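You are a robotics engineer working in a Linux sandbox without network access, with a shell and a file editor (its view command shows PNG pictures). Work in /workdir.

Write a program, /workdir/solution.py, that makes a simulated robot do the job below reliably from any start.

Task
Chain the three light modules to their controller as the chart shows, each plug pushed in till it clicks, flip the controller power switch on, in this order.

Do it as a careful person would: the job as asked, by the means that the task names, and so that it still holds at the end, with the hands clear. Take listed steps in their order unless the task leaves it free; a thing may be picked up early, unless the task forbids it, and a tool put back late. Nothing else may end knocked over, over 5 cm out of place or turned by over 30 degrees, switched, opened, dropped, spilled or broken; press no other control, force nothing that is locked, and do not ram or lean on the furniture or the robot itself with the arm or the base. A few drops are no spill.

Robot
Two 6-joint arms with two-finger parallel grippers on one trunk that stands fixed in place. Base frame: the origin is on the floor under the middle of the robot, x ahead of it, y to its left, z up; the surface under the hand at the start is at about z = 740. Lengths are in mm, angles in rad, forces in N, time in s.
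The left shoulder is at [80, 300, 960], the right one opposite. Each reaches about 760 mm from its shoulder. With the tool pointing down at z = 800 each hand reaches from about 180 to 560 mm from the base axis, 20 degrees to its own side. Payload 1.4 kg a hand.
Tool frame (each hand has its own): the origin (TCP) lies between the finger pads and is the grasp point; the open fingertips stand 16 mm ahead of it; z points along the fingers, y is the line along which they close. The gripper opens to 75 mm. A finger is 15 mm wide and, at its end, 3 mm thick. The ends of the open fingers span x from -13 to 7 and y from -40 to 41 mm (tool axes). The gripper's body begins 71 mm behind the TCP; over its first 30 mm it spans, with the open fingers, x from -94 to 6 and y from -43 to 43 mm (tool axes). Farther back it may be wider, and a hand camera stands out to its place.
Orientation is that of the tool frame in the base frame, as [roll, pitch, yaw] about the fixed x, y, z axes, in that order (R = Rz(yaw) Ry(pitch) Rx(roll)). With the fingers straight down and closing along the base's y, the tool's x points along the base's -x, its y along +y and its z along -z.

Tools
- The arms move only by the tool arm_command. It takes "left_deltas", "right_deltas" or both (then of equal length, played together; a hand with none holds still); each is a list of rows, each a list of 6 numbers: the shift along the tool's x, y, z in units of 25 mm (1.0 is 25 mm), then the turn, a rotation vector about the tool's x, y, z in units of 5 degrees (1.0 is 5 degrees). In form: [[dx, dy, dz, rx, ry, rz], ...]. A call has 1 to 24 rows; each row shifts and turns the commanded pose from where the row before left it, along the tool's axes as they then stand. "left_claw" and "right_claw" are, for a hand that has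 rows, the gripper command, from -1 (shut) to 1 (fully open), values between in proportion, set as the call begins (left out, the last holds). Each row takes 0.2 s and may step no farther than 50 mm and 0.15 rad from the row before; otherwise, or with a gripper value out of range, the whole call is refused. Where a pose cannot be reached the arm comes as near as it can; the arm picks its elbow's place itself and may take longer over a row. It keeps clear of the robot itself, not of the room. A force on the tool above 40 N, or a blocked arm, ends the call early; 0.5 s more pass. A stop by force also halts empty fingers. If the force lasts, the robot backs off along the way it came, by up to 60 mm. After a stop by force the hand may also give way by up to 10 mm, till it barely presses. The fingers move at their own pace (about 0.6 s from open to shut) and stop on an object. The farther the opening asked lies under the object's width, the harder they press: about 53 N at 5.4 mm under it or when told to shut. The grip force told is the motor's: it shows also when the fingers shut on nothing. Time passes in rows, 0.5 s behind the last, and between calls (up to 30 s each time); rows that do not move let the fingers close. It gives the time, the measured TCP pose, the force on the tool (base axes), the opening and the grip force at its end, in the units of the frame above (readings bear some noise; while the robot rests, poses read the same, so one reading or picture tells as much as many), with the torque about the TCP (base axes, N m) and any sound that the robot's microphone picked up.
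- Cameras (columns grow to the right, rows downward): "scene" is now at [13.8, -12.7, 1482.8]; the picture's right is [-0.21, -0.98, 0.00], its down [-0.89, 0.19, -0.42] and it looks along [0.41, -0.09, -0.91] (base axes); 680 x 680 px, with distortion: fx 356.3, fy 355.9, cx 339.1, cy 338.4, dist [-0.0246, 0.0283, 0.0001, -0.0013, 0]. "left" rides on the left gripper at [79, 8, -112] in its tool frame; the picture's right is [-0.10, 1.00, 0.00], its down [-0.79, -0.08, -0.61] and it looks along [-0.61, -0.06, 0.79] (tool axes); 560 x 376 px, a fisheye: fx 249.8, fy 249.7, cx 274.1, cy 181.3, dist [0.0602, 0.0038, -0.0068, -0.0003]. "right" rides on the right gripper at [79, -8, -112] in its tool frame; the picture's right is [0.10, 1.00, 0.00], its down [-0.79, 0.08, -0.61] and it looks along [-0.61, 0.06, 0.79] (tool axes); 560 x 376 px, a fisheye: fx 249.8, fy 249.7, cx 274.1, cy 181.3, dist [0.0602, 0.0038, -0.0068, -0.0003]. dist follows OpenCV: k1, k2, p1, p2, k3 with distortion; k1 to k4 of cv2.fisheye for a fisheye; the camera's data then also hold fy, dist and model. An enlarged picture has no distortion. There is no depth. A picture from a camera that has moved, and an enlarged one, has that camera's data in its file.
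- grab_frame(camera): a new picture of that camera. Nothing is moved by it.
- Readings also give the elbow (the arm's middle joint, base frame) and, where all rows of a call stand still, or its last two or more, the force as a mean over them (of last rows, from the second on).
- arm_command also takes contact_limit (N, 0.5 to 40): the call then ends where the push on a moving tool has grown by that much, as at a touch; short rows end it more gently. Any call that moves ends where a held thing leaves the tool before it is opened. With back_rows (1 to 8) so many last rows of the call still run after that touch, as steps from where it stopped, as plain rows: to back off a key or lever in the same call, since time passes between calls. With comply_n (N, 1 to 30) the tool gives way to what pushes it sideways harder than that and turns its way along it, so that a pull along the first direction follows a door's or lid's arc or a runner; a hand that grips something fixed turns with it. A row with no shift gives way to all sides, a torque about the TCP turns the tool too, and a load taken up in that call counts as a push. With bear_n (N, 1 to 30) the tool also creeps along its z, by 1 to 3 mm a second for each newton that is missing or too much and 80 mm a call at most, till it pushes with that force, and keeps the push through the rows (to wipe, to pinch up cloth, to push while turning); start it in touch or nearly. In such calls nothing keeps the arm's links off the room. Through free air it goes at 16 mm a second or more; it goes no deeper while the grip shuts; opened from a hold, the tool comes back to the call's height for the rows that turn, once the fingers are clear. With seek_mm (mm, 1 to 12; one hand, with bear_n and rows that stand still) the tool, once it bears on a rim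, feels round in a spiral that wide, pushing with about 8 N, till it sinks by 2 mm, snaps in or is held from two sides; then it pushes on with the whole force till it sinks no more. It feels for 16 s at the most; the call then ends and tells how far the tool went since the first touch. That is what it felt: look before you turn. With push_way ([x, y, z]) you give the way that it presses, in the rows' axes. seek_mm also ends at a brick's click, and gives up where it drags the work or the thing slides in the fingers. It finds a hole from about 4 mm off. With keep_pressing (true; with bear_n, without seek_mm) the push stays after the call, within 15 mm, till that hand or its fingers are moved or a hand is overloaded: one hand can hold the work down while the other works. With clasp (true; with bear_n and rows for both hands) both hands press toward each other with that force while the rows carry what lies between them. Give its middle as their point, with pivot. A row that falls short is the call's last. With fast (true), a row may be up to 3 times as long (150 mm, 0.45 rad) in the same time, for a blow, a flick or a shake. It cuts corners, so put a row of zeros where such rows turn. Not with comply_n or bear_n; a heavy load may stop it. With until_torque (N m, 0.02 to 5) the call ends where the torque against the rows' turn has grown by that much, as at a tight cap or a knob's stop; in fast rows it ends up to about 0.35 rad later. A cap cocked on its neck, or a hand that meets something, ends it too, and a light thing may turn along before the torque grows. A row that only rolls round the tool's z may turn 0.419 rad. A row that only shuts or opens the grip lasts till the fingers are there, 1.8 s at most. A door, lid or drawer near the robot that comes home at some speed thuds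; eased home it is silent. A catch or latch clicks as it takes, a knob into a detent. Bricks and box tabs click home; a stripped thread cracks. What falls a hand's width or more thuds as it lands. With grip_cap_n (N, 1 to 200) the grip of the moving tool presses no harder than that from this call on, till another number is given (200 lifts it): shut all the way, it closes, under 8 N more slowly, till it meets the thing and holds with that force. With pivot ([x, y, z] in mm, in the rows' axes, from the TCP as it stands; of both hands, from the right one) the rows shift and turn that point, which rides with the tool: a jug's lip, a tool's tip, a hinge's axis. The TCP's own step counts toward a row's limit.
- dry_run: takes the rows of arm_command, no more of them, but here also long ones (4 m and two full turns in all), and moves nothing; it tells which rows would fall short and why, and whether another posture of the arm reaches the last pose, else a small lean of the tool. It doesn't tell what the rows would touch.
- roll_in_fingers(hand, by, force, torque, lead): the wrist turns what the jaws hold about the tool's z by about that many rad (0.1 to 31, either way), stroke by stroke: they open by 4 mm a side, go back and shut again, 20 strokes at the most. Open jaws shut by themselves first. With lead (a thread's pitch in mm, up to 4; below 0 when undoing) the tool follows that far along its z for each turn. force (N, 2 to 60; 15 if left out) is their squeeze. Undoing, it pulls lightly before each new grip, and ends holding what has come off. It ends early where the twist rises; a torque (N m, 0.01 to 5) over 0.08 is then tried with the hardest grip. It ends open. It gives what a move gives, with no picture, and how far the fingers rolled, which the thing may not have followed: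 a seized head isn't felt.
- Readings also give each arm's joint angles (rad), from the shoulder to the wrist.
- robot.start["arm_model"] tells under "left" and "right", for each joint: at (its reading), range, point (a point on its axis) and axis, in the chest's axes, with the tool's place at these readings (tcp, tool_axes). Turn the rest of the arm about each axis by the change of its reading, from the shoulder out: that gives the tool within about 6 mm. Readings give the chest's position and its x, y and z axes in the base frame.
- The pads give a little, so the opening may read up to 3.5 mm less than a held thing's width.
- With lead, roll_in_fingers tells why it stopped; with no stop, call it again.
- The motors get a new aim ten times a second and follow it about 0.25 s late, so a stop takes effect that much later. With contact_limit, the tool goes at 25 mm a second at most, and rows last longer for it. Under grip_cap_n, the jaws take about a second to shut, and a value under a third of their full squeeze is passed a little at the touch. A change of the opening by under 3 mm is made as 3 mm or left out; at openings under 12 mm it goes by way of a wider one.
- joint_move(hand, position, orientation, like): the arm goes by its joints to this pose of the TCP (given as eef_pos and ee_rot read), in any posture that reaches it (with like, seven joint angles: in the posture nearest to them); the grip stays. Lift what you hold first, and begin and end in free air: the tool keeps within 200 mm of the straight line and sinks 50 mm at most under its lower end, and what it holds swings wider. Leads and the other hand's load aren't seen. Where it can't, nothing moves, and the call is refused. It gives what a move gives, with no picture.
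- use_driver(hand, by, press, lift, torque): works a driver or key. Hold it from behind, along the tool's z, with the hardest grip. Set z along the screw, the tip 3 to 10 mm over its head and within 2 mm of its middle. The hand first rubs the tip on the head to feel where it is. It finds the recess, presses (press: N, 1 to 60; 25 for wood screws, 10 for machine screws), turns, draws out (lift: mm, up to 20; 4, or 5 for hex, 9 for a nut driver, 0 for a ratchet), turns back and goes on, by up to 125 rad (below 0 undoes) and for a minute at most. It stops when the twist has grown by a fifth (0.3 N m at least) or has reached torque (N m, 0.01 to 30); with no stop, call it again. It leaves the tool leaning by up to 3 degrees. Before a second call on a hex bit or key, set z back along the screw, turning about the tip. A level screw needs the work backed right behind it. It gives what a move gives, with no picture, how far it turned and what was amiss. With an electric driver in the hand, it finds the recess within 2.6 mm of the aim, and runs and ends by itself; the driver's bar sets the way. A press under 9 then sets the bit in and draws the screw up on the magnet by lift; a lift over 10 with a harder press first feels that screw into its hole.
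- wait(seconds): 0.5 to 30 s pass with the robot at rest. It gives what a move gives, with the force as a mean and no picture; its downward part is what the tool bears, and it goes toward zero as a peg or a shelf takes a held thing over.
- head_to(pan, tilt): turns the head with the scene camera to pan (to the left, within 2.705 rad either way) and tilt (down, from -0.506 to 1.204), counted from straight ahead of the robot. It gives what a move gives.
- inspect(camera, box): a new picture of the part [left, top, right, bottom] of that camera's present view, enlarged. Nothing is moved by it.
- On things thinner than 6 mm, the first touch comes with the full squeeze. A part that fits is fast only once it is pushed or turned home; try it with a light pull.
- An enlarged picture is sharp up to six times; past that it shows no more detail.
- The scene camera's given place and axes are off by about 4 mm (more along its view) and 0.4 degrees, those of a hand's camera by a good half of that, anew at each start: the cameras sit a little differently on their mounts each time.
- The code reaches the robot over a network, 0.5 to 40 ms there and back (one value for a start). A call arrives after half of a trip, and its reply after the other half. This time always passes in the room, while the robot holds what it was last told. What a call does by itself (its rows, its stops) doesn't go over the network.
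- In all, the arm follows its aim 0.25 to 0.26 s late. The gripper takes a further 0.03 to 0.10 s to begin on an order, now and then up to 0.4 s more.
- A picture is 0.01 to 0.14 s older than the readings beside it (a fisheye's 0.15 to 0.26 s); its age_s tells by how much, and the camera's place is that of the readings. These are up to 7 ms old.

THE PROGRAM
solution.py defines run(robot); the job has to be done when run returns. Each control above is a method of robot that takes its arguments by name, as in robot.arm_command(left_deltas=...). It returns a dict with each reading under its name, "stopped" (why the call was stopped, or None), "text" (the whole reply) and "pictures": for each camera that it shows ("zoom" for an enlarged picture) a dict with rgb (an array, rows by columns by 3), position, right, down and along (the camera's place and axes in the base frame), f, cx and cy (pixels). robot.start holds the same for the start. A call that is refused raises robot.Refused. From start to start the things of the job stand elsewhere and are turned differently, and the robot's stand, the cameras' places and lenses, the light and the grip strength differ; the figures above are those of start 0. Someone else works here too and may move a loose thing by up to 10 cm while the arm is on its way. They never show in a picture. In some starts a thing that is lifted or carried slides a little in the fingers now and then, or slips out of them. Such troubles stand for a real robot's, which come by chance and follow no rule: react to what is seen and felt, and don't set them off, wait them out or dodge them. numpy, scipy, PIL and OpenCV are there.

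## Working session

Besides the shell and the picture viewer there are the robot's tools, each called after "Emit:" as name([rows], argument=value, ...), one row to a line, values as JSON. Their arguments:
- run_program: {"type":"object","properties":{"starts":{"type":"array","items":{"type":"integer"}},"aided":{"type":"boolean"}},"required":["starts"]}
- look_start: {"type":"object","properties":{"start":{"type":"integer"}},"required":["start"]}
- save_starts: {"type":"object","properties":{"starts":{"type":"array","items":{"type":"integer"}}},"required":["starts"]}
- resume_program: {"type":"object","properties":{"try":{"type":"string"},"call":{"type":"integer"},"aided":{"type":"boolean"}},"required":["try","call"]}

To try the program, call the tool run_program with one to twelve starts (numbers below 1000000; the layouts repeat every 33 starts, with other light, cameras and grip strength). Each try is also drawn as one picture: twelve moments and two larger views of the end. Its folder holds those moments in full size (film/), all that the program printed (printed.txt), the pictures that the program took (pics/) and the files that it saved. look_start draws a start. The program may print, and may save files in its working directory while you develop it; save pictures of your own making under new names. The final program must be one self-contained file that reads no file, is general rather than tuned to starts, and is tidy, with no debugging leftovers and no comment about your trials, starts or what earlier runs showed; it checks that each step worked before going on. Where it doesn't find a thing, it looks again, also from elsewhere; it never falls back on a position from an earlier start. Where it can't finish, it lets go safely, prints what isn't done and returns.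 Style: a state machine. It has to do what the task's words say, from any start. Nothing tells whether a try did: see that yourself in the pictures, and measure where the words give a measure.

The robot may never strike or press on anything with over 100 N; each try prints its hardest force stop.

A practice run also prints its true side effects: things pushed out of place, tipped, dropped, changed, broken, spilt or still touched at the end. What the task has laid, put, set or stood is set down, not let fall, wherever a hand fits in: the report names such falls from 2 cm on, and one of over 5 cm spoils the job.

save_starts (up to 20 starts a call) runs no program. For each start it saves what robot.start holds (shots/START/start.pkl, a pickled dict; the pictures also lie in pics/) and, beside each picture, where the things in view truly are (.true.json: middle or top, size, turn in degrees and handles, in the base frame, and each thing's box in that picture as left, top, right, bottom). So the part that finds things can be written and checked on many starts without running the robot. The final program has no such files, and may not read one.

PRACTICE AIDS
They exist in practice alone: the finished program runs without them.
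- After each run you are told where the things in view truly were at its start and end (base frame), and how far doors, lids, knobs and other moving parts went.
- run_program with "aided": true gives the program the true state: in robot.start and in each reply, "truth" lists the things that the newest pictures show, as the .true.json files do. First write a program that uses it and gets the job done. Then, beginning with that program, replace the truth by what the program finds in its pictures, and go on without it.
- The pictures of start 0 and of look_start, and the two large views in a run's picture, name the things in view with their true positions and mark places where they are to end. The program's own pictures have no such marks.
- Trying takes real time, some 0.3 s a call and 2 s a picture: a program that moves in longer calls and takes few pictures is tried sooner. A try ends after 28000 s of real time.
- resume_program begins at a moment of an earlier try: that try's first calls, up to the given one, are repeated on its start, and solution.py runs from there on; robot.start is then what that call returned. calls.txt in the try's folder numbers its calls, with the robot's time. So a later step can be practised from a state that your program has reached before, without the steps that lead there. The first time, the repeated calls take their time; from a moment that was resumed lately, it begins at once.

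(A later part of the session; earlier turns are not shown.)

```bash
cd /workdir && sed -n 1,140p solution.py
```

```text
"""Chains three light modules to their controller with three patch leads, then switches the controller on.

The head's camera finds the rail, the chart and the leads. A lead is lifted by the middle of its cord and laid
before its sockets. Each of its plugs is then steered in with the hand's camera and pushed till it clicks.
The class Job at the end is the state machine.

Lengths are in mm, angles in rad (degrees where a name says so), forces in N. Poses are 4 x 4 matrices.
Plug frame: origin in the middle of the body, x toward the tip, z toward the latch.
Rail frame: origin in the mouth of the LINE socket, x into the sockets, z up.
"""
import copy
import enum
import itertools
import math
import re

import cv2
import numpy as np
from scipy import ndimage, sparse
from scipy.sparse.csgraph import dijkstra
from scipy.spatial.distance import cdist
from scipy.spatial.transform import Rotation


# ---------------------------------------------------------------- geometry

def rotation(vector):
    return Rotation.from_rotvec(vector).as_matrix()


def rotvec(matrix):
    return Rotation.from_matrix(matrix[:3, :3]).as_rotvec()


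def frame(axes, origin=(0, 0, 0)):
    pose = np.eye(4)
    pose[:3, :3], pose[:3, 3] = axes, origin
    return pose


def shift(x=0.0, y=0.0, z=0.0):
    return frame(np.eye(3), (x, y, z))


def turn(axis, degrees):
    i, j = {"x": (1, 2), "y": (2, 0), "z": (0, 1)}[axis]
    pose, c, s = np.eye(4), math.cos(math.radians(degrees)), math.sin(math.radians(degrees))
    pose[i, i], pose[i, j], pose[j, i], pose[j, j] = c, -s, s, c
    return pose


def axes_frame(axes, origin):
    """The pose with these x, y and z axes, which may have been rounded."""
    return frame(Rotation.from_matrix(np.transpose(axes)).as_matrix(), origin)


def inverse(pose):
    return frame(pose[:3, :3].T, -pose[:3, :3].T @ pose[:3, 3])


def apply(pose, points):
    return np.asarray(points, float) @ pose[:3, :3].T + pose[:3, 3]


def apply_flat(pose, points):
    return np.asarray(points, float)[..., :2] @ pose[:2, :2].T + pose[:2, 3]


def nudged(pose, twist, centre):
    """The pose turned about the centre by twist[:3] and shifted by twist[3:]."""
    axes = rotation(twist[:3])
    return frame(axes, centre - axes @ centre + twist[3:]) @ pose


def between(a, b, part):
    return frame(a[:3, :3] @ rotation(part * rotvec(inverse(a) @ b)), a[:3, 3] + part * (b[:3, 3] - a[:3, 3]))


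def norm(vectors):
    return np.linalg.norm(vectors, axis=-1)


def unit(vectors):
    return vectors / np.maximum(norm(vectors), 1e-9)[..., None]


def bearing(vector):
    return np.degrees(np.arctan2(vector[1], vector[0]))


def wrap(degrees):
    return (degrees + 180) % 360 - 180


def direction(degrees):
    return np.array([math.cos(math.radians(degrees)), math.sin(math.radians(degrees))])


def gap(points, others):
    return cdist(points, others).min() if len(others) else np.inf


def cuboid(xs, ys, zs):
    """All the points with these coordinates."""
    return np.array(list(itertools.product(xs, ys, zs)), float)


def tool(heading, lean):
    """Tool axes with the fingers down, leaning toward the heading (both in degrees) and closing across it."""
    return turn("z", heading) @ turn("y", 180 - lean)


class Setback(Exception):
    """A step did not work out; the bench has to be looked at anew."""


def require(condition, trouble):
    if not condition:
        raise Setback(trouble)


# ---------------------------------------------------------------- pictures

class Picture:
    """A camera's picture with the camera's place and lens."""

    def __init__(self, data):
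        self.data = data
        self.rgb = data["rgb"]
        self.place = np.array(data["position"], float)
        self.axes = np.array([data["right"], data["down"], data["along"]], float)
        self.focal = np.array([data["f"], data.get("fy", data["f"])], float)
        self.centre = np.array([data["cx"], data["cy"]], float)
        self.size = np.array(self.rgb.shape[1::-1])

    def moved(self, motion):
        right, down, along = self.axes @ motion[:3, :3].T
        return Picture(dict(self.data, position=apply(motion, self.place), right=right, down=down, along=along))

    def project(self, points):
```

Emit:
run_program(starts=[415,416,417,418,419,420,421,422,423,424,425,426])

```text
start 415: the program ran to its end; ended at 592 s after 468 calls; force stops 0; side effects: none; picture: runs/063_start415/film.png
truly, at the start (base frame, mm): yellow patch lead middle [400.0, -184.0, 743.0]; yellow plug middle [372.0, -81.0, 747.0], turned -13.0 degrees; yellow plug middle [470.0, -104.0, 747.0], turned -13.0 degrees; blue patch lead middle [444.0, -332.0, 743.0]; blue plug middle [465.0, -436.0, 747.0], turned 163.0 degrees; blue plug middle [369.0, -407.0, 747.0], turned 163.0 degrees; red patch lead middle [352.0, 158.0, 743.0]; red plug middle [342.0, 263.0, 747.0], turned -22.0 degrees; red plug middle [434.0, 225.0, 747.0], turned -22.0 degrees; controller power switch middle [555.0, 220.0, 819.0], turned to -7.0 degrees (shut -7.0, open 7.0); wiring chart middle [804.0, -148.0, 873.0], turned -75.0 degrees
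truly, at the end (base frame, mm): yellow patch lead middle [400.0, 103.0, 760.0]; yellow plug middle [491.0, 160.0, 775.0], turned -90.0 degrees; yellow plug middle [491.0, 45.0, 776.0], turned -90.0 degrees; blue patch lead middle [401.0, -100.0, 762.0]; blue plug middle [492.0, -45.0, 776.0], turned -90.0 degrees; blue plug middle [492.0, -155.0, 776.0], turned -90.0 degrees; red patch lead middle [401.0, -300.0, 761.0]; red plug middle [492.0, -245.0, 776.0], turned -90.0 degrees; red plug middle [492.0, -355.0, 776.0], turned -90.0 degrees; controller power switch middle [555.0, 220.0, 819.0], turned to 7.0 degrees (shut -7.0, open 7.0)
truly, parts that move: controller power switch turns from -7 (shut) to 7 (open) degrees: -7 at the start, -7 to 7 on the way, 7 at the end
push: the plug does not click
push: the plug does not click
push: the plug does not click

start 416: the program ran to its end; ended at 498 s after 377 calls; force stops 1, the hardest at 40 N; side effects: none; picture: runs/063_start416/film.png
truly, at the start (base frame, mm): yellow patch lead middle [348.0, -70.0, 743.0]; yellow plug middle [312.0, 30.0, 747.0], turned -8.0 degrees; yellow plug middle [411.0, 15.0, 747.0], turned -8.0 degrees; blue patch lead middle [328.0, -255.0, 743.0]; blue plug middle [412.0, -319.0, 747.0], turned -156.0 degrees; blue plug middle [321.0, -360.0, 747.0], turned -156.0 degrees; red patch lead middle [401.0, 156.0, 743.0]; red plug middle [328.0, 233.0, 747.0], turned 15.0 degrees; red plug middle [425.0, 259.0, 747.0], turned 15.0 degrees; controller power switch middle [555.0, 220.0, 819.0], turned to -7.0 degrees (shut -7.0, open 7.0)
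truly, at the end (base frame, mm): yellow patch lead middle [401.0, 102.0, 759.0]; yellow plug middle [492.0, 160.0, 775.0], turned -90.0 degrees; yellow plug middle [491.0, 45.0, 776.0], turned -90.0 degrees; blue patch lead middle [401.0, -100.0, 760.0]; blue plug middle [492.0, -45.0, 776.0], turned -90.0 degrees; blue plug middle [492.0, -155.0, 776.0], turned -90.0 degrees; red patch lead middle [401.0, -300.0, 761.0]; red plug middle [492.0, -245.0, 776.0], turned -90.0 degrees; red plug middle [492.0, -355.0, 776.0], turned -90.0 degrees; controller power switch middle [555.0, 220.0, 819.0], turned to 7.0 degrees (shut -7.0, open 7.0)
truly, parts that move: controller power switch turns from -7 (shut) to 7 (open) degrees: -7 at the start, -7 to 7 on the way, 7 at the end

start 417: the program ran to its end; ended at 653 s after 449 calls; force stops 0; side effects: none; picture: runs/063_start417/film.png
truly, at the start (base frame, mm): yellow patch lead middle [476.0, -207.0, 745.0]; yellow plug middle [447.0, -114.0, 748.0], turned -14.0 degrees; yellow plug middle [527.0, -114.0, 747.0], turned -2.0 degrees; blue patch lead middle [392.0, -251.0, 744.0]; blue plug middle [445.0, -328.0, 748.0], turned -180.0 degrees; blue plug middle [379.0, -355.0, 747.0], turned -158.0 degrees; red patch lead middle [445.0, 0.0, 743.0]; red plug middle [417.0, 103.0, 747.0], turned -13.0 degrees; red plug middle [515.0, 80.0, 747.0], turned -13.0 degrees; controller power switch middle [605.0, 170.0, 819.0], turned to -7.0 degrees (shut -7.0, open 7.0)
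truly, at the end (base frame, mm): yellow patch lead middle [451.0, 53.0, 760.0]; yellow plug middle [542.0, 110.0, 775.0], turned -90.0 degrees; yellow plug middle [542.0, -5.0, 776.0], turned -90.0 degrees; blue patch lead middle [451.0, -150.0, 761.0]; blue plug middle [542.0, -95.0, 776.0], turned -90.0 degrees; blue plug middle [542.0, -205.0, 776.0], turned -90.0 degrees; red patch lead middle [451.0, -349.0, 759.0]; red plug middle [542.0, -295.0, 775.0], turned -91.0 degrees; red plug middle [542.0, -405.0, 776.0], turned -91.0 degrees; controller power switch middle [605.0, 170.0, 819.0], turned to 7.0 degrees (shut -7.0, open 7.0)
truly, parts that move: controller power switch turns from -7 (shut) to 7 (open) degrees: -7 at the start, -7 to 7 on the way, 7 at the end
pick: the plug does not lie latch up

start 418: the program ran to its end; ended at 483 s after 360 calls; force stops 0; side effects: none; picture: runs/063_start418/film.png
truly, at the start (base frame, mm): yellow patch lead middle [340.0, -105.0, 743.0]; yellow plug middle [310.0, -3.0, 747.0], turned -12.0 degrees; yellow plug middle [408.0, -23.0, 747.0], turned -12.0 degrees; blue patch lead middle [346.0, -269.0, 743.0]; blue plug middle [419.0, -347.0, 747.0], turned -165.0 degrees; blue plug middle [322.0, -372.0, 747.0], turned -165.0 degrees; red patch lead middle [416.0, 222.0, 743.0]; red plug middle [357.0, 310.0, 747.0], turned 5.0 degrees; red plug middle [457.0, 320.0, 747.0], turned 5.0 degrees; controller power switch middle [555.0, 220.0, 819.0], turned to -7.0 degrees (shut -7.0, open 7.0)
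truly, at the end (base frame, mm): yellow patch lead middle [401.0, 103.0, 759.0]; yellow plug middle [492.0, 160.0, 775.0], turned -90.0 degrees; yellow plug middle [492.0, 45.0, 776.0], turned -90.0 degrees; blue patch lead middle [401.0, -100.0, 760.0]; blue plug middle [492.0, -45.0, 776.0], turned -90.0 degrees; blue plug middle [492.0, -155.0, 776.0], turned -90.0 degrees; red patch lead middle [401.0, -299.0, 760.0]; red plug middle [492.0, -245.0, 776.0], turned -90.0 degrees; red plug middle [492.0, -355.0, 775.0], turned -90.0 degrees; controller power switch middle [555.0, 220.0, 819.0], turned to 7.0 degrees (shut -7.0, open 7.0)
truly, parts that move: controller power switch turns from -7 (shut) to 7 (open) degrees: -7 at the start, -7 to 7 on the way, 7 at the end

start 419: the program ran to its end; ended at 780 s after 504 calls; force stops 0; side effects: none; picture: runs/063_start419/film.png
truly, at the start (base frame, mm): yellow patch lead middle [428.0, -55.0, 743.0]; yellow plug middle [366.0, 31.0, 747.0], turned 8.0 degrees; yellow plug middle [465.0, 45.0, 747.0], turned 8.0 degrees; blue patch lead middle [456.0, -254.0, 743.0]; blue plug middle [460.0, -362.0, 747.0], turned 152.0 degrees; blue plug middle [372.0, -315.0, 747.0], turned 152.0 degrees; red patch lead middle [361.0, 227.0, 743.0]; red plug middle [355.0, 332.0, 747.0], turned -25.0 degrees; red plug middle [446.0, 291.0, 747.0], turned -25.0 degrees; controller power switch middle [555.0, 320.0, 819.0], turned to -7.0 degrees (shut -7.0, open 7.0)
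truly, at the end (base frame, mm): yellow patch lead middle [348.0, 209.0, 743.0]; yellow plug middle [439.0, 264.0, 747.0], turned -90.0 degrees; yellow plug middle [444.0, 161.0, 747.0], turned -85.0 degrees; blue patch lead middle [456.0, -254.0, 743.0]; blue plug middle [460.0, -362.0, 747.0], turned 152.0 degrees; blue plug middle [372.0, -315.0, 747.0], turned 152.0 degrees; red patch lead middle [351.0, 341.0, 743.0]; red plug middle [447.0, 382.0, 747.0], turned -99.0 degrees; red plug middle [440.0, 281.0, 747.0], turned -95.0 degrees; controller power switch middle [555.0, 320.0, 819.0], turned to -7.0 degrees (shut -7.0, open 7.0)
truly, parts that move: controller power switch turns from -7 (shut) to 7 (open) degrees: -7 at the start, -7 to -7 on the way, -7 at the end
survey: no lead can be taken as they lie
survey: no lead can be taken as they lie
survey: no lead can be taken as they lie
survey: no lead can be taken as they lie
survey: no lead can be taken as they lie
survey: no lead can be taken as they lie
survey: no lead can be taken as they lie
survey: no lead can be taken as they lie
survey: no lead can be taken as they lie
survey: no lead can be taken as they lie
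survey: no lead can be taken as they lie
survey: no lead can be taken as they lie
Not done: 2 of the yellow lead's plugs still to be plugged in.
Not done: 2 of the blue lead's plugs still to be plugged in.
Not done: 2 of the red lead's plugs still to be plugged in.
Not done: the controller is not switched on.

start 420: the program ran to its end; ended at 463 s after 341 calls; force stops 0; side effects: none; picture: runs/063_start420/film.png
truly, at the start (base frame, mm): yellow patch lead middle [470.0, -146.0, 743.0]; yellow plug middle [380.0, -89.0, 747.0], turned 29.0 degrees; yellow plug middle [467.0, -40.0, 747.0], turned 29.0 degrees; blue patch lead middle [470.0, -366.0, 743.0]; blue plug middle [459.0, -471.0, 747.0], turned 146.0 degrees; blue plug middle [376.0, -415.0, 747.0], turned 146.0 degrees; red patch lead middle [476.0, 99.0, 743.0]; red plug middle [400.0, 173.0, 747.0], turned 18.0 degrees; red plug middle [495.0, 204.0, 747.0], turned 18.0 degrees; controller power switch middle [605.0, 170.0, 819.0], turned to -7.0 degrees (shut -7.0, open 7.0)
truly, at the end (base frame, mm): yellow patch lead middle [451.0, 52.0, 761.0]; yellow plug middle [542.0, 110.0, 776.0], turned -90.0 degrees; yellow plug middle [542.0, -5.0, 776.0], turned -90.0 degrees; blue patch lead middle [450.0, -150.0, 760.0]; blue plug middle [542.0, -95.0, 776.0], turned -90.0 degrees; blue plug middle [542.0, -205.0, 776.0], turned -90.0 degrees; red patch lead middle [451.0, -350.0, 760.0]; red plug middle [542.0, -295.0, 775.0], turned -90.0 degrees; red plug middle [542.0, -405.0, 776.0], turned -90.0 degrees; controller power switch middle [605.0, 170.0, 819.0], turned to 7.0 degrees (shut -7.0, open 7.0)
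truly, parts that move: controller power switch turns from -7 (shut) to 7 (open) degrees: -7 at the start, -7 to 7 on the way, 7 at the end

start 421: the program ran to its end; ended at 499 s after 368 calls; force stops 0; side effects: none; picture: runs/063_start421/film.png
truly, at the start (base frame, mm): yellow patch lead middle [343.0, -153.0, 743.0]; yellow plug middle [336.0, -47.0, 747.0], turned -24.0 degrees; yellow plug middle [428.0, -88.0, 747.0], turned -24.0 degrees; blue patch lead middle [370.0, -212.0, 746.0]; blue plug middle [439.0, -293.0, 747.0], turned -167.0 degrees; blue plug middle [341.0, -315.0, 747.0], turned -168.0 degrees; red patch lead middle [325.0, 61.0, 743.0]; red plug middle [325.0, 167.0, 747.0], turned -28.0 degrees; red plug middle [413.0, 121.0, 747.0], turned -28.0 degrees; controller power switch middle [555.0, 220.0, 819.0], turned to -7.0 degrees (shut -7.0, open 7.0); wiring chart middle [775.0, -140.0, 873.0], turned -98.0 degrees
truly, at the end (base frame, mm): yellow patch lead middle [401.0, 103.0, 763.0]; yellow plug middle [492.0, 160.0, 776.0], turned -91.0 degrees; yellow plug middle [492.0, 45.0, 776.0], turned -90.0 degrees; blue patch lead middle [401.0, -100.0, 760.0]; blue plug middle [492.0, -45.0, 776.0], turned -90.0 degrees; blue plug middle [492.0, -155.0, 776.0], turned -90.0 degrees; red patch lead middle [401.0, -300.0, 760.0]; red plug middle [492.0, -245.0, 776.0], turned -90.0 degrees; red plug middle [492.0, -355.0, 775.0], turned -90.0 degrees; controller power switch middle [555.0, 220.0, 819.0], turned to 7.0 degrees (shut -7.0, open 7.0)
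truly, parts that move: controller power switch turns from -7 (shut) to 7 (open) degrees: -7 at the start, -7 to 7 on the way, 7 at the end

start 422: the program ran to its end; ended at 465 s after 347 calls; force stops 1, the hardest at 40 N; side effects: none; picture: runs/063_start422/film.png
truly, at the start (base frame, mm): yellow patch lead middle [365.0, -67.0, 743.0]; yellow plug middle [343.0, 37.0, 747.0], turned -16.0 degrees; yellow plug middle [439.0, 9.0, 747.0], turned -16.0 degrees; blue patch lead middle [419.0, -283.0, 743.0]; blue plug middle [449.0, -385.0, 747.0], turned 168.0 degrees; blue plug middle [351.0, -364.0, 747.0], turned 168.0 degrees; red patch lead middle [410.0, 59.0, 743.0]; red plug middle [370.0, 149.0, 747.0], turned 0.0 degrees; red plug middle [470.0, 149.0, 747.0], turned 0.0 degrees; controller power switch middle [555.0, 220.0, 819.0], turned to -7.0 degrees (shut -7.0, open 7.0); wiring chart middle [775.0, -56.0, 873.0], turned -102.0 degrees
truly, at the end (base frame, mm): yellow patch lead middle [401.0, 103.0, 760.0]; yellow plug middle [492.0, 160.0, 776.0], turned -90.0 degrees; yellow plug middle [492.0, 45.0, 776.0], turned -90.0 degrees; blue patch lead middle [401.0, -101.0, 761.0]; blue plug middle [492.0, -45.0, 776.0], turned -90.0 degrees; blue plug middle [492.0, -155.0, 776.0], turned -90.0 degrees; red patch lead middle [403.0, -291.0, 761.0]; red plug middle [492.0, -245.0, 776.0], turned -90.0 degrees; red plug middle [492.0, -355.0, 776.0], turned -90.0 degrees; controller power switch middle [555.0, 220.0, 819.0], turned to 7.0 degrees (shut -7.0, open 7.0)
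truly, parts that move: controller power switch turns from -7 (shut) to 7 (open) degrees: -7 at the start, -7 to 7 on the way, 7 at the end

start 423: the program ran to its end; ended at 513 s after 392 calls; force stops 1, the hardest at 44 N; side effects: none; picture: runs/063_start423/film.png
truly, at the start (base frame, mm): yellow patch lead middle [447.0, -125.0, 743.0]; yellow plug middle [354.0, -73.0, 747.0], turned 33.0 degrees; yellow plug middle [438.0, -19.0, 747.0], turned 33.0 degrees; blue patch lead middle [339.0, -342.0, 743.0]; blue plug middle [425.0, -405.0, 747.0], turned -154.0 degrees; blue plug middle [335.0, -448.0, 747.0], turned -154.0 degrees; red patch lead middle [386.0, 38.0, 743.0]; red plug middle [354.0, 139.0, 747.0], turned -10.0 degrees; red plug middle [452.0, 121.0, 747.0], turned -10.0 degrees; controller power switch middle [555.0, 220.0, 819.0], turned to -7.0 degrees (shut -7.0, open 7.0); wiring chart middle [776.0, -93.0, 873.0], turned -81.0 degrees
truly, at the end (base frame, mm): yellow patch lead middle [401.0, 102.0, 759.0]; yellow plug middle [492.0, 160.0, 775.0], turned -90.0 degrees; yellow plug middle [492.0, 45.0, 776.0], turned -90.0 degrees; blue patch lead middle [401.0, -100.0, 761.0]; blue plug middle [492.0, -45.0, 776.0], turned -91.0 degrees; blue plug middle [492.0, -155.0, 776.0], turned -90.0 degrees; red patch lead middle [401.0, -299.0, 760.0]; red plug middle [492.0, -245.0, 776.0], turned -90.0 degrees; red plug middle [492.0, -355.0, 776.0], turned -90.0 degrees; controller power switch middle [555.0, 220.0, 819.0], turned to 7.0 degrees (shut -7.0, open 7.0)
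truly, parts that move: controller power switch turns from -7 (shut) to 7 (open) degrees: -7 at the start, -7 to 7 on the way, 7 at the end
push: the plug does not click

start 424: the program ran to its end; ended at 493 s after 369 calls; force stops 0; side effects: none; picture: runs/063_start424/film.png
truly, at the start (base frame, mm): yellow patch lead middle [411.0, -129.0, 743.0]; yellow plug middle [402.0, -23.0, 747.0], turned -23.0 degrees; yellow plug middle [494.0, -62.0, 747.0], turned -23.0 degrees; blue patch lead middle [387.0, -336.0, 743.0]; blue plug middle [484.0, -381.0, 747.0], turned -143.0 degrees; blue plug middle [404.0, -441.0, 747.0], turned -143.0 degrees; red patch lead middle [434.0, -25.0, 743.0]; red plug middle [405.0, 77.0, 747.0], turned -12.0 degrees; red plug middle [502.0, 56.0, 747.0], turned -12.0 degrees; controller power switch middle [605.0, 170.0, 819.0], turned to -7.0 degrees (shut -7.0, open 7.0)
truly, at the end (base frame, mm): yellow patch lead middle [451.0, 53.0, 763.0]; yellow plug middle [542.0, 110.0, 777.0], turned -91.0 degrees; yellow plug middle [542.0, -5.0, 776.0], turned -90.0 degrees; blue patch lead middle [451.0, -150.0, 761.0]; blue plug middle [542.0, -95.0, 776.0], turned -90.0 degrees; blue plug middle [542.0, -205.0, 776.0], turned -90.0 degrees; red patch lead middle [451.0, -350.0, 760.0]; red plug middle [542.0, -295.0, 776.0], turned -90.0 degrees; red plug middle [542.0, -405.0, 776.0], turned -90.0 degrees; controller power switch middle [605.0, 170.0, 819.0], turned to 7.0 degrees (shut -7.0, open 7.0)
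truly, parts that move: controller power switch turns from -7 (shut) to 7 (open) degrees: -7 at the start, -7 to 7 on the way, 7 at the end

start 425: the program ran to its end; ended at 549 s after 394 calls; force stops 0; side effects: none; picture: runs/063_start425/film.png
truly, at the start (base frame, mm): yellow patch lead middle [399.0, -135.0, 743.0]; yellow plug middle [363.0, -35.0, 747.0], turned -8.0 degrees; yellow plug middle [462.0, -49.0, 747.0], turned -8.0 degrees; blue patch lead middle [452.0, -251.0, 743.0]; blue plug middle [472.0, -355.0, 747.0], turned 163.0 degrees; blue plug middle [376.0, -326.0, 747.0], turned 163.0 degrees; red patch lead middle [454.0, 165.0, 743.0]; red plug middle [394.0, 253.0, 747.0], turned 6.0 degrees; red plug middle [494.0, 263.0, 747.0], turned 6.0 degrees; controller power switch middle [605.0, 170.0, 819.0], turned to -7.0 degrees (shut -7.0, open 7.0)
truly, at the end (base frame, mm): yellow patch lead middle [451.0, 52.0, 759.0]; yellow plug middle [542.0, 110.0, 776.0], turned -91.0 degrees; yellow plug middle [542.0, -5.0, 776.0], turned -90.0 degrees; blue patch lead middle [451.0, -150.0, 761.0]; blue plug middle [542.0, -95.0, 776.0], turned -90.0 degrees; blue plug middle [542.0, -205.0, 776.0], turned -90.0 degrees; red patch lead middle [450.0, -349.0, 761.0]; red plug middle [542.0, -295.0, 776.0], turned -90.0 degrees; red plug middle [541.0, -405.0, 776.0], turned -91.0 degrees; controller power switch middle [605.0, 170.0, 819.0], turned to 7.0 degrees (shut -7.0, open 7.0)
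truly, parts that move: controller power switch turns from -7 (shut) to 7 (open) degrees: -7 at the start, -7 to 7 on the way, 7 at the end

start 426: the program ran to its end; ended at 463 s after 342 calls; force stops 0; side effects: none; picture: runs/063_start426/film.png
truly, at the start (base frame, mm): yellow patch lead middle [408.0, -200.0, 743.0]; yellow plug middle [334.0, -123.0, 747.0], turned 16.0 degrees; yellow plug middle [430.0, -96.0, 747.0], turned 16.0 degrees; blue patch lead middle [424.0, -447.0, 743.0]; blue plug middle [425.0, -553.0, 747.0], turned 152.0 degrees; blue plug middle [336.0, -506.0, 747.0], turned 152.0 degrees; red patch lead middle [405.0, 133.0, 743.0]; red plug middle [375.0, 234.0, 747.0], turned -11.0 degrees; red plug middle [473.0, 215.0, 747.0], turned -11.0 degrees; controller power switch middle [555.0, 120.0, 819.0], turned to -7.0 degrees (shut -7.0, open 7.0)
truly, at the end (base frame, mm): yellow patch lead middle [401.0, 2.0, 762.0]; yellow plug middle [492.0, 60.0, 776.0], turned -90.0 degrees; yellow plug middle [492.0, -55.0, 776.0], turned -90.0 degrees; blue patch lead middle [401.0, -200.0, 761.0]; blue plug middle [492.0, -145.0, 776.0], turned -90.0 degrees; blue plug middle [492.0, -255.0, 776.0], turned -90.0 degrees; red patch lead middle [400.0, -401.0, 761.0]; red plug middle [492.0, -345.0, 776.0], turned -90.0 degrees; red plug middle [492.0, -455.0, 776.0], turned -89.0 degrees; controller power switch middle [555.0, 120.0, 819.0], turned to 7.0 degrees (shut -7.0, open 7.0)
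truly, parts that move: controller power switch turns from -7 (shut) to 7 (open) degrees: -7 at the start, -7 to 7 on the way, 7 at the end
```

View /workdir/runs/063_start419/film.png

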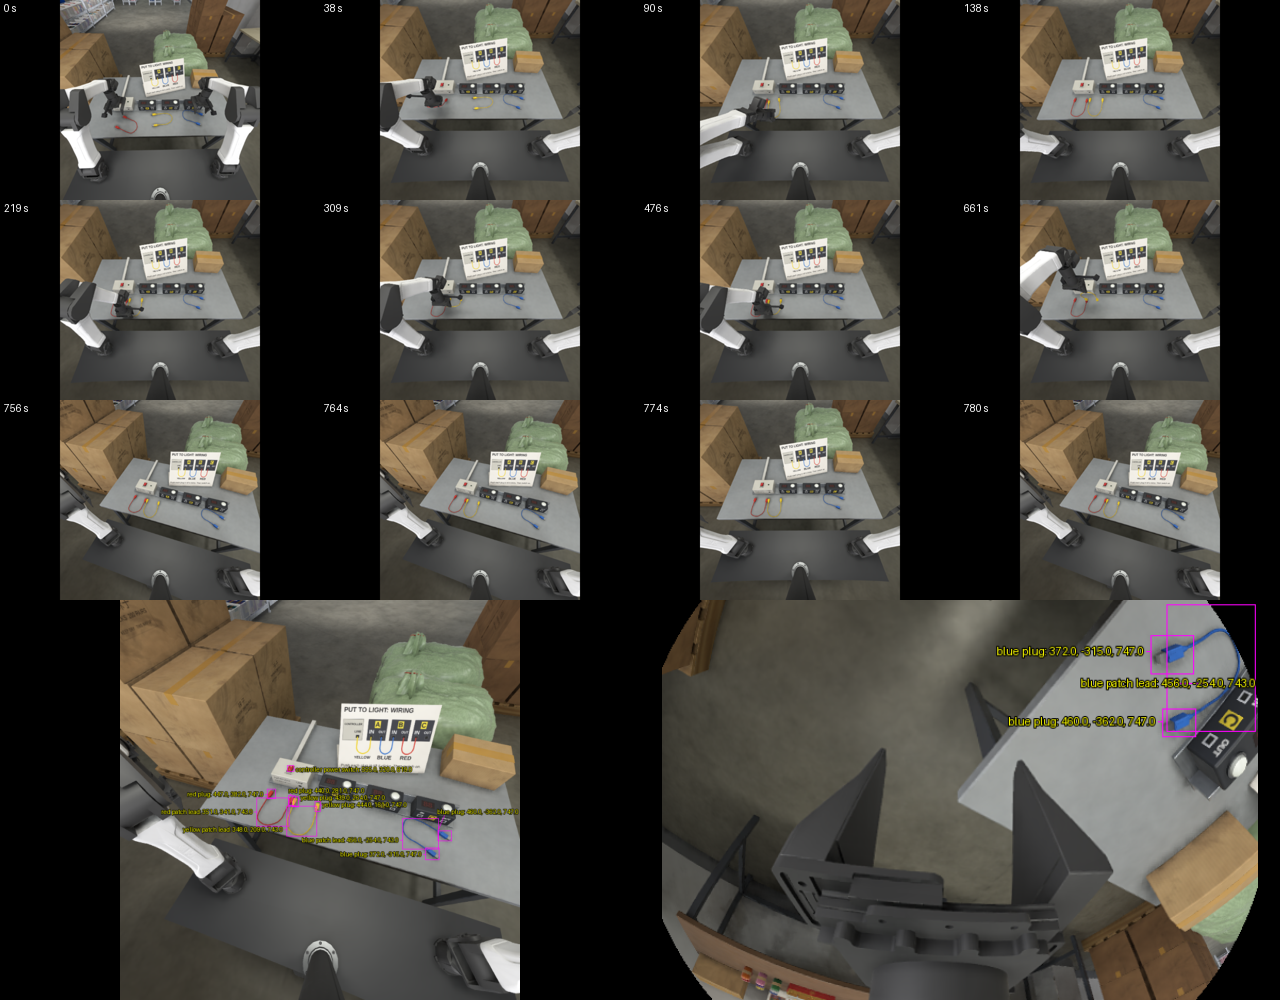

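```bash
cd /workdir; ls src dev; cat mk; wc -l src/*
```

```text
dev:
a.py
an1.py
base.py
c341.py
cal.pkl
calib.py
calplug.py
ed.py
exp.py
fm.py
ftop.py
knots.py
lib.py
model.py
mont.py
o1.py
o10.py
o11.py
o12.py
o13.py
o14.py
o15.py
o16.py
o17.py
o18.py
o19.py
o2.py
o3.py
o4.py
o5.py
o6.py
o7.py
o8.py
o9.py
p1.py
p2.py
p3.py
p4.py
p5.py
p6.py
p7.py
p8.py
p9.py
pic.py
plot.py
r341.py
s1.py
s2.py
s3.py
s4.py
s5.py
sum.py
t1.py
t10.py
t11.py
t12.py
t13.py
t14.py
t15.py
t16.py
t17.py
t18.py
t19.py
t2.py
t20.py
t3.py
t4.py
t5.py
t6.py
t7.py
t8.py
t9.py
tail.py
tidy.py
top.py
vis.py
x1.py
x2.py
x30.py
x31.py
x32.py
x34.py
x38.py
x41.py
x44.py
x51.py
x53.py
x58.py
x59.py
x61.py

src:
a_geom.py
b_parts.py
c_arm.py
d_plan.py
e_job.py
#!/bin/bash
# ./mk = debug build; ./mk final; ./mk exp FILE; ./mk resume RUN CALL [FILE]
cd /workdir
if [ "$1" = final ]; then cat src/*.py | grep -v '#DBG$' > /tmp/s.py; python3 dev/tidy.py /tmp/s.py > solution.py
else cat src/*.py dev/tail.py > solution.py
  if [ "$1" = exp ]; then cat $2 >> solution.py; fi
  if [ "$1" = resume ]; then f=$(ls -t runs/$2/st_$(printf %03d $3)_*.pkl | head -1); echo $f; echo "RESUME = ($3, '$(base64 -w0 $f)')" >> solution.py; [ -n "$4" ] && cat $4 >> solution.py; fi
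fi
python3 -c "import ast;ast.parse(open('solution.py').read())" && wc -l solution.py
  257 src/a_geom.py
  351 src/b_parts.py
  220 src/c_arm.py
  374 src/d_plan.py
  361 src/e_job.py
 1563 total
```

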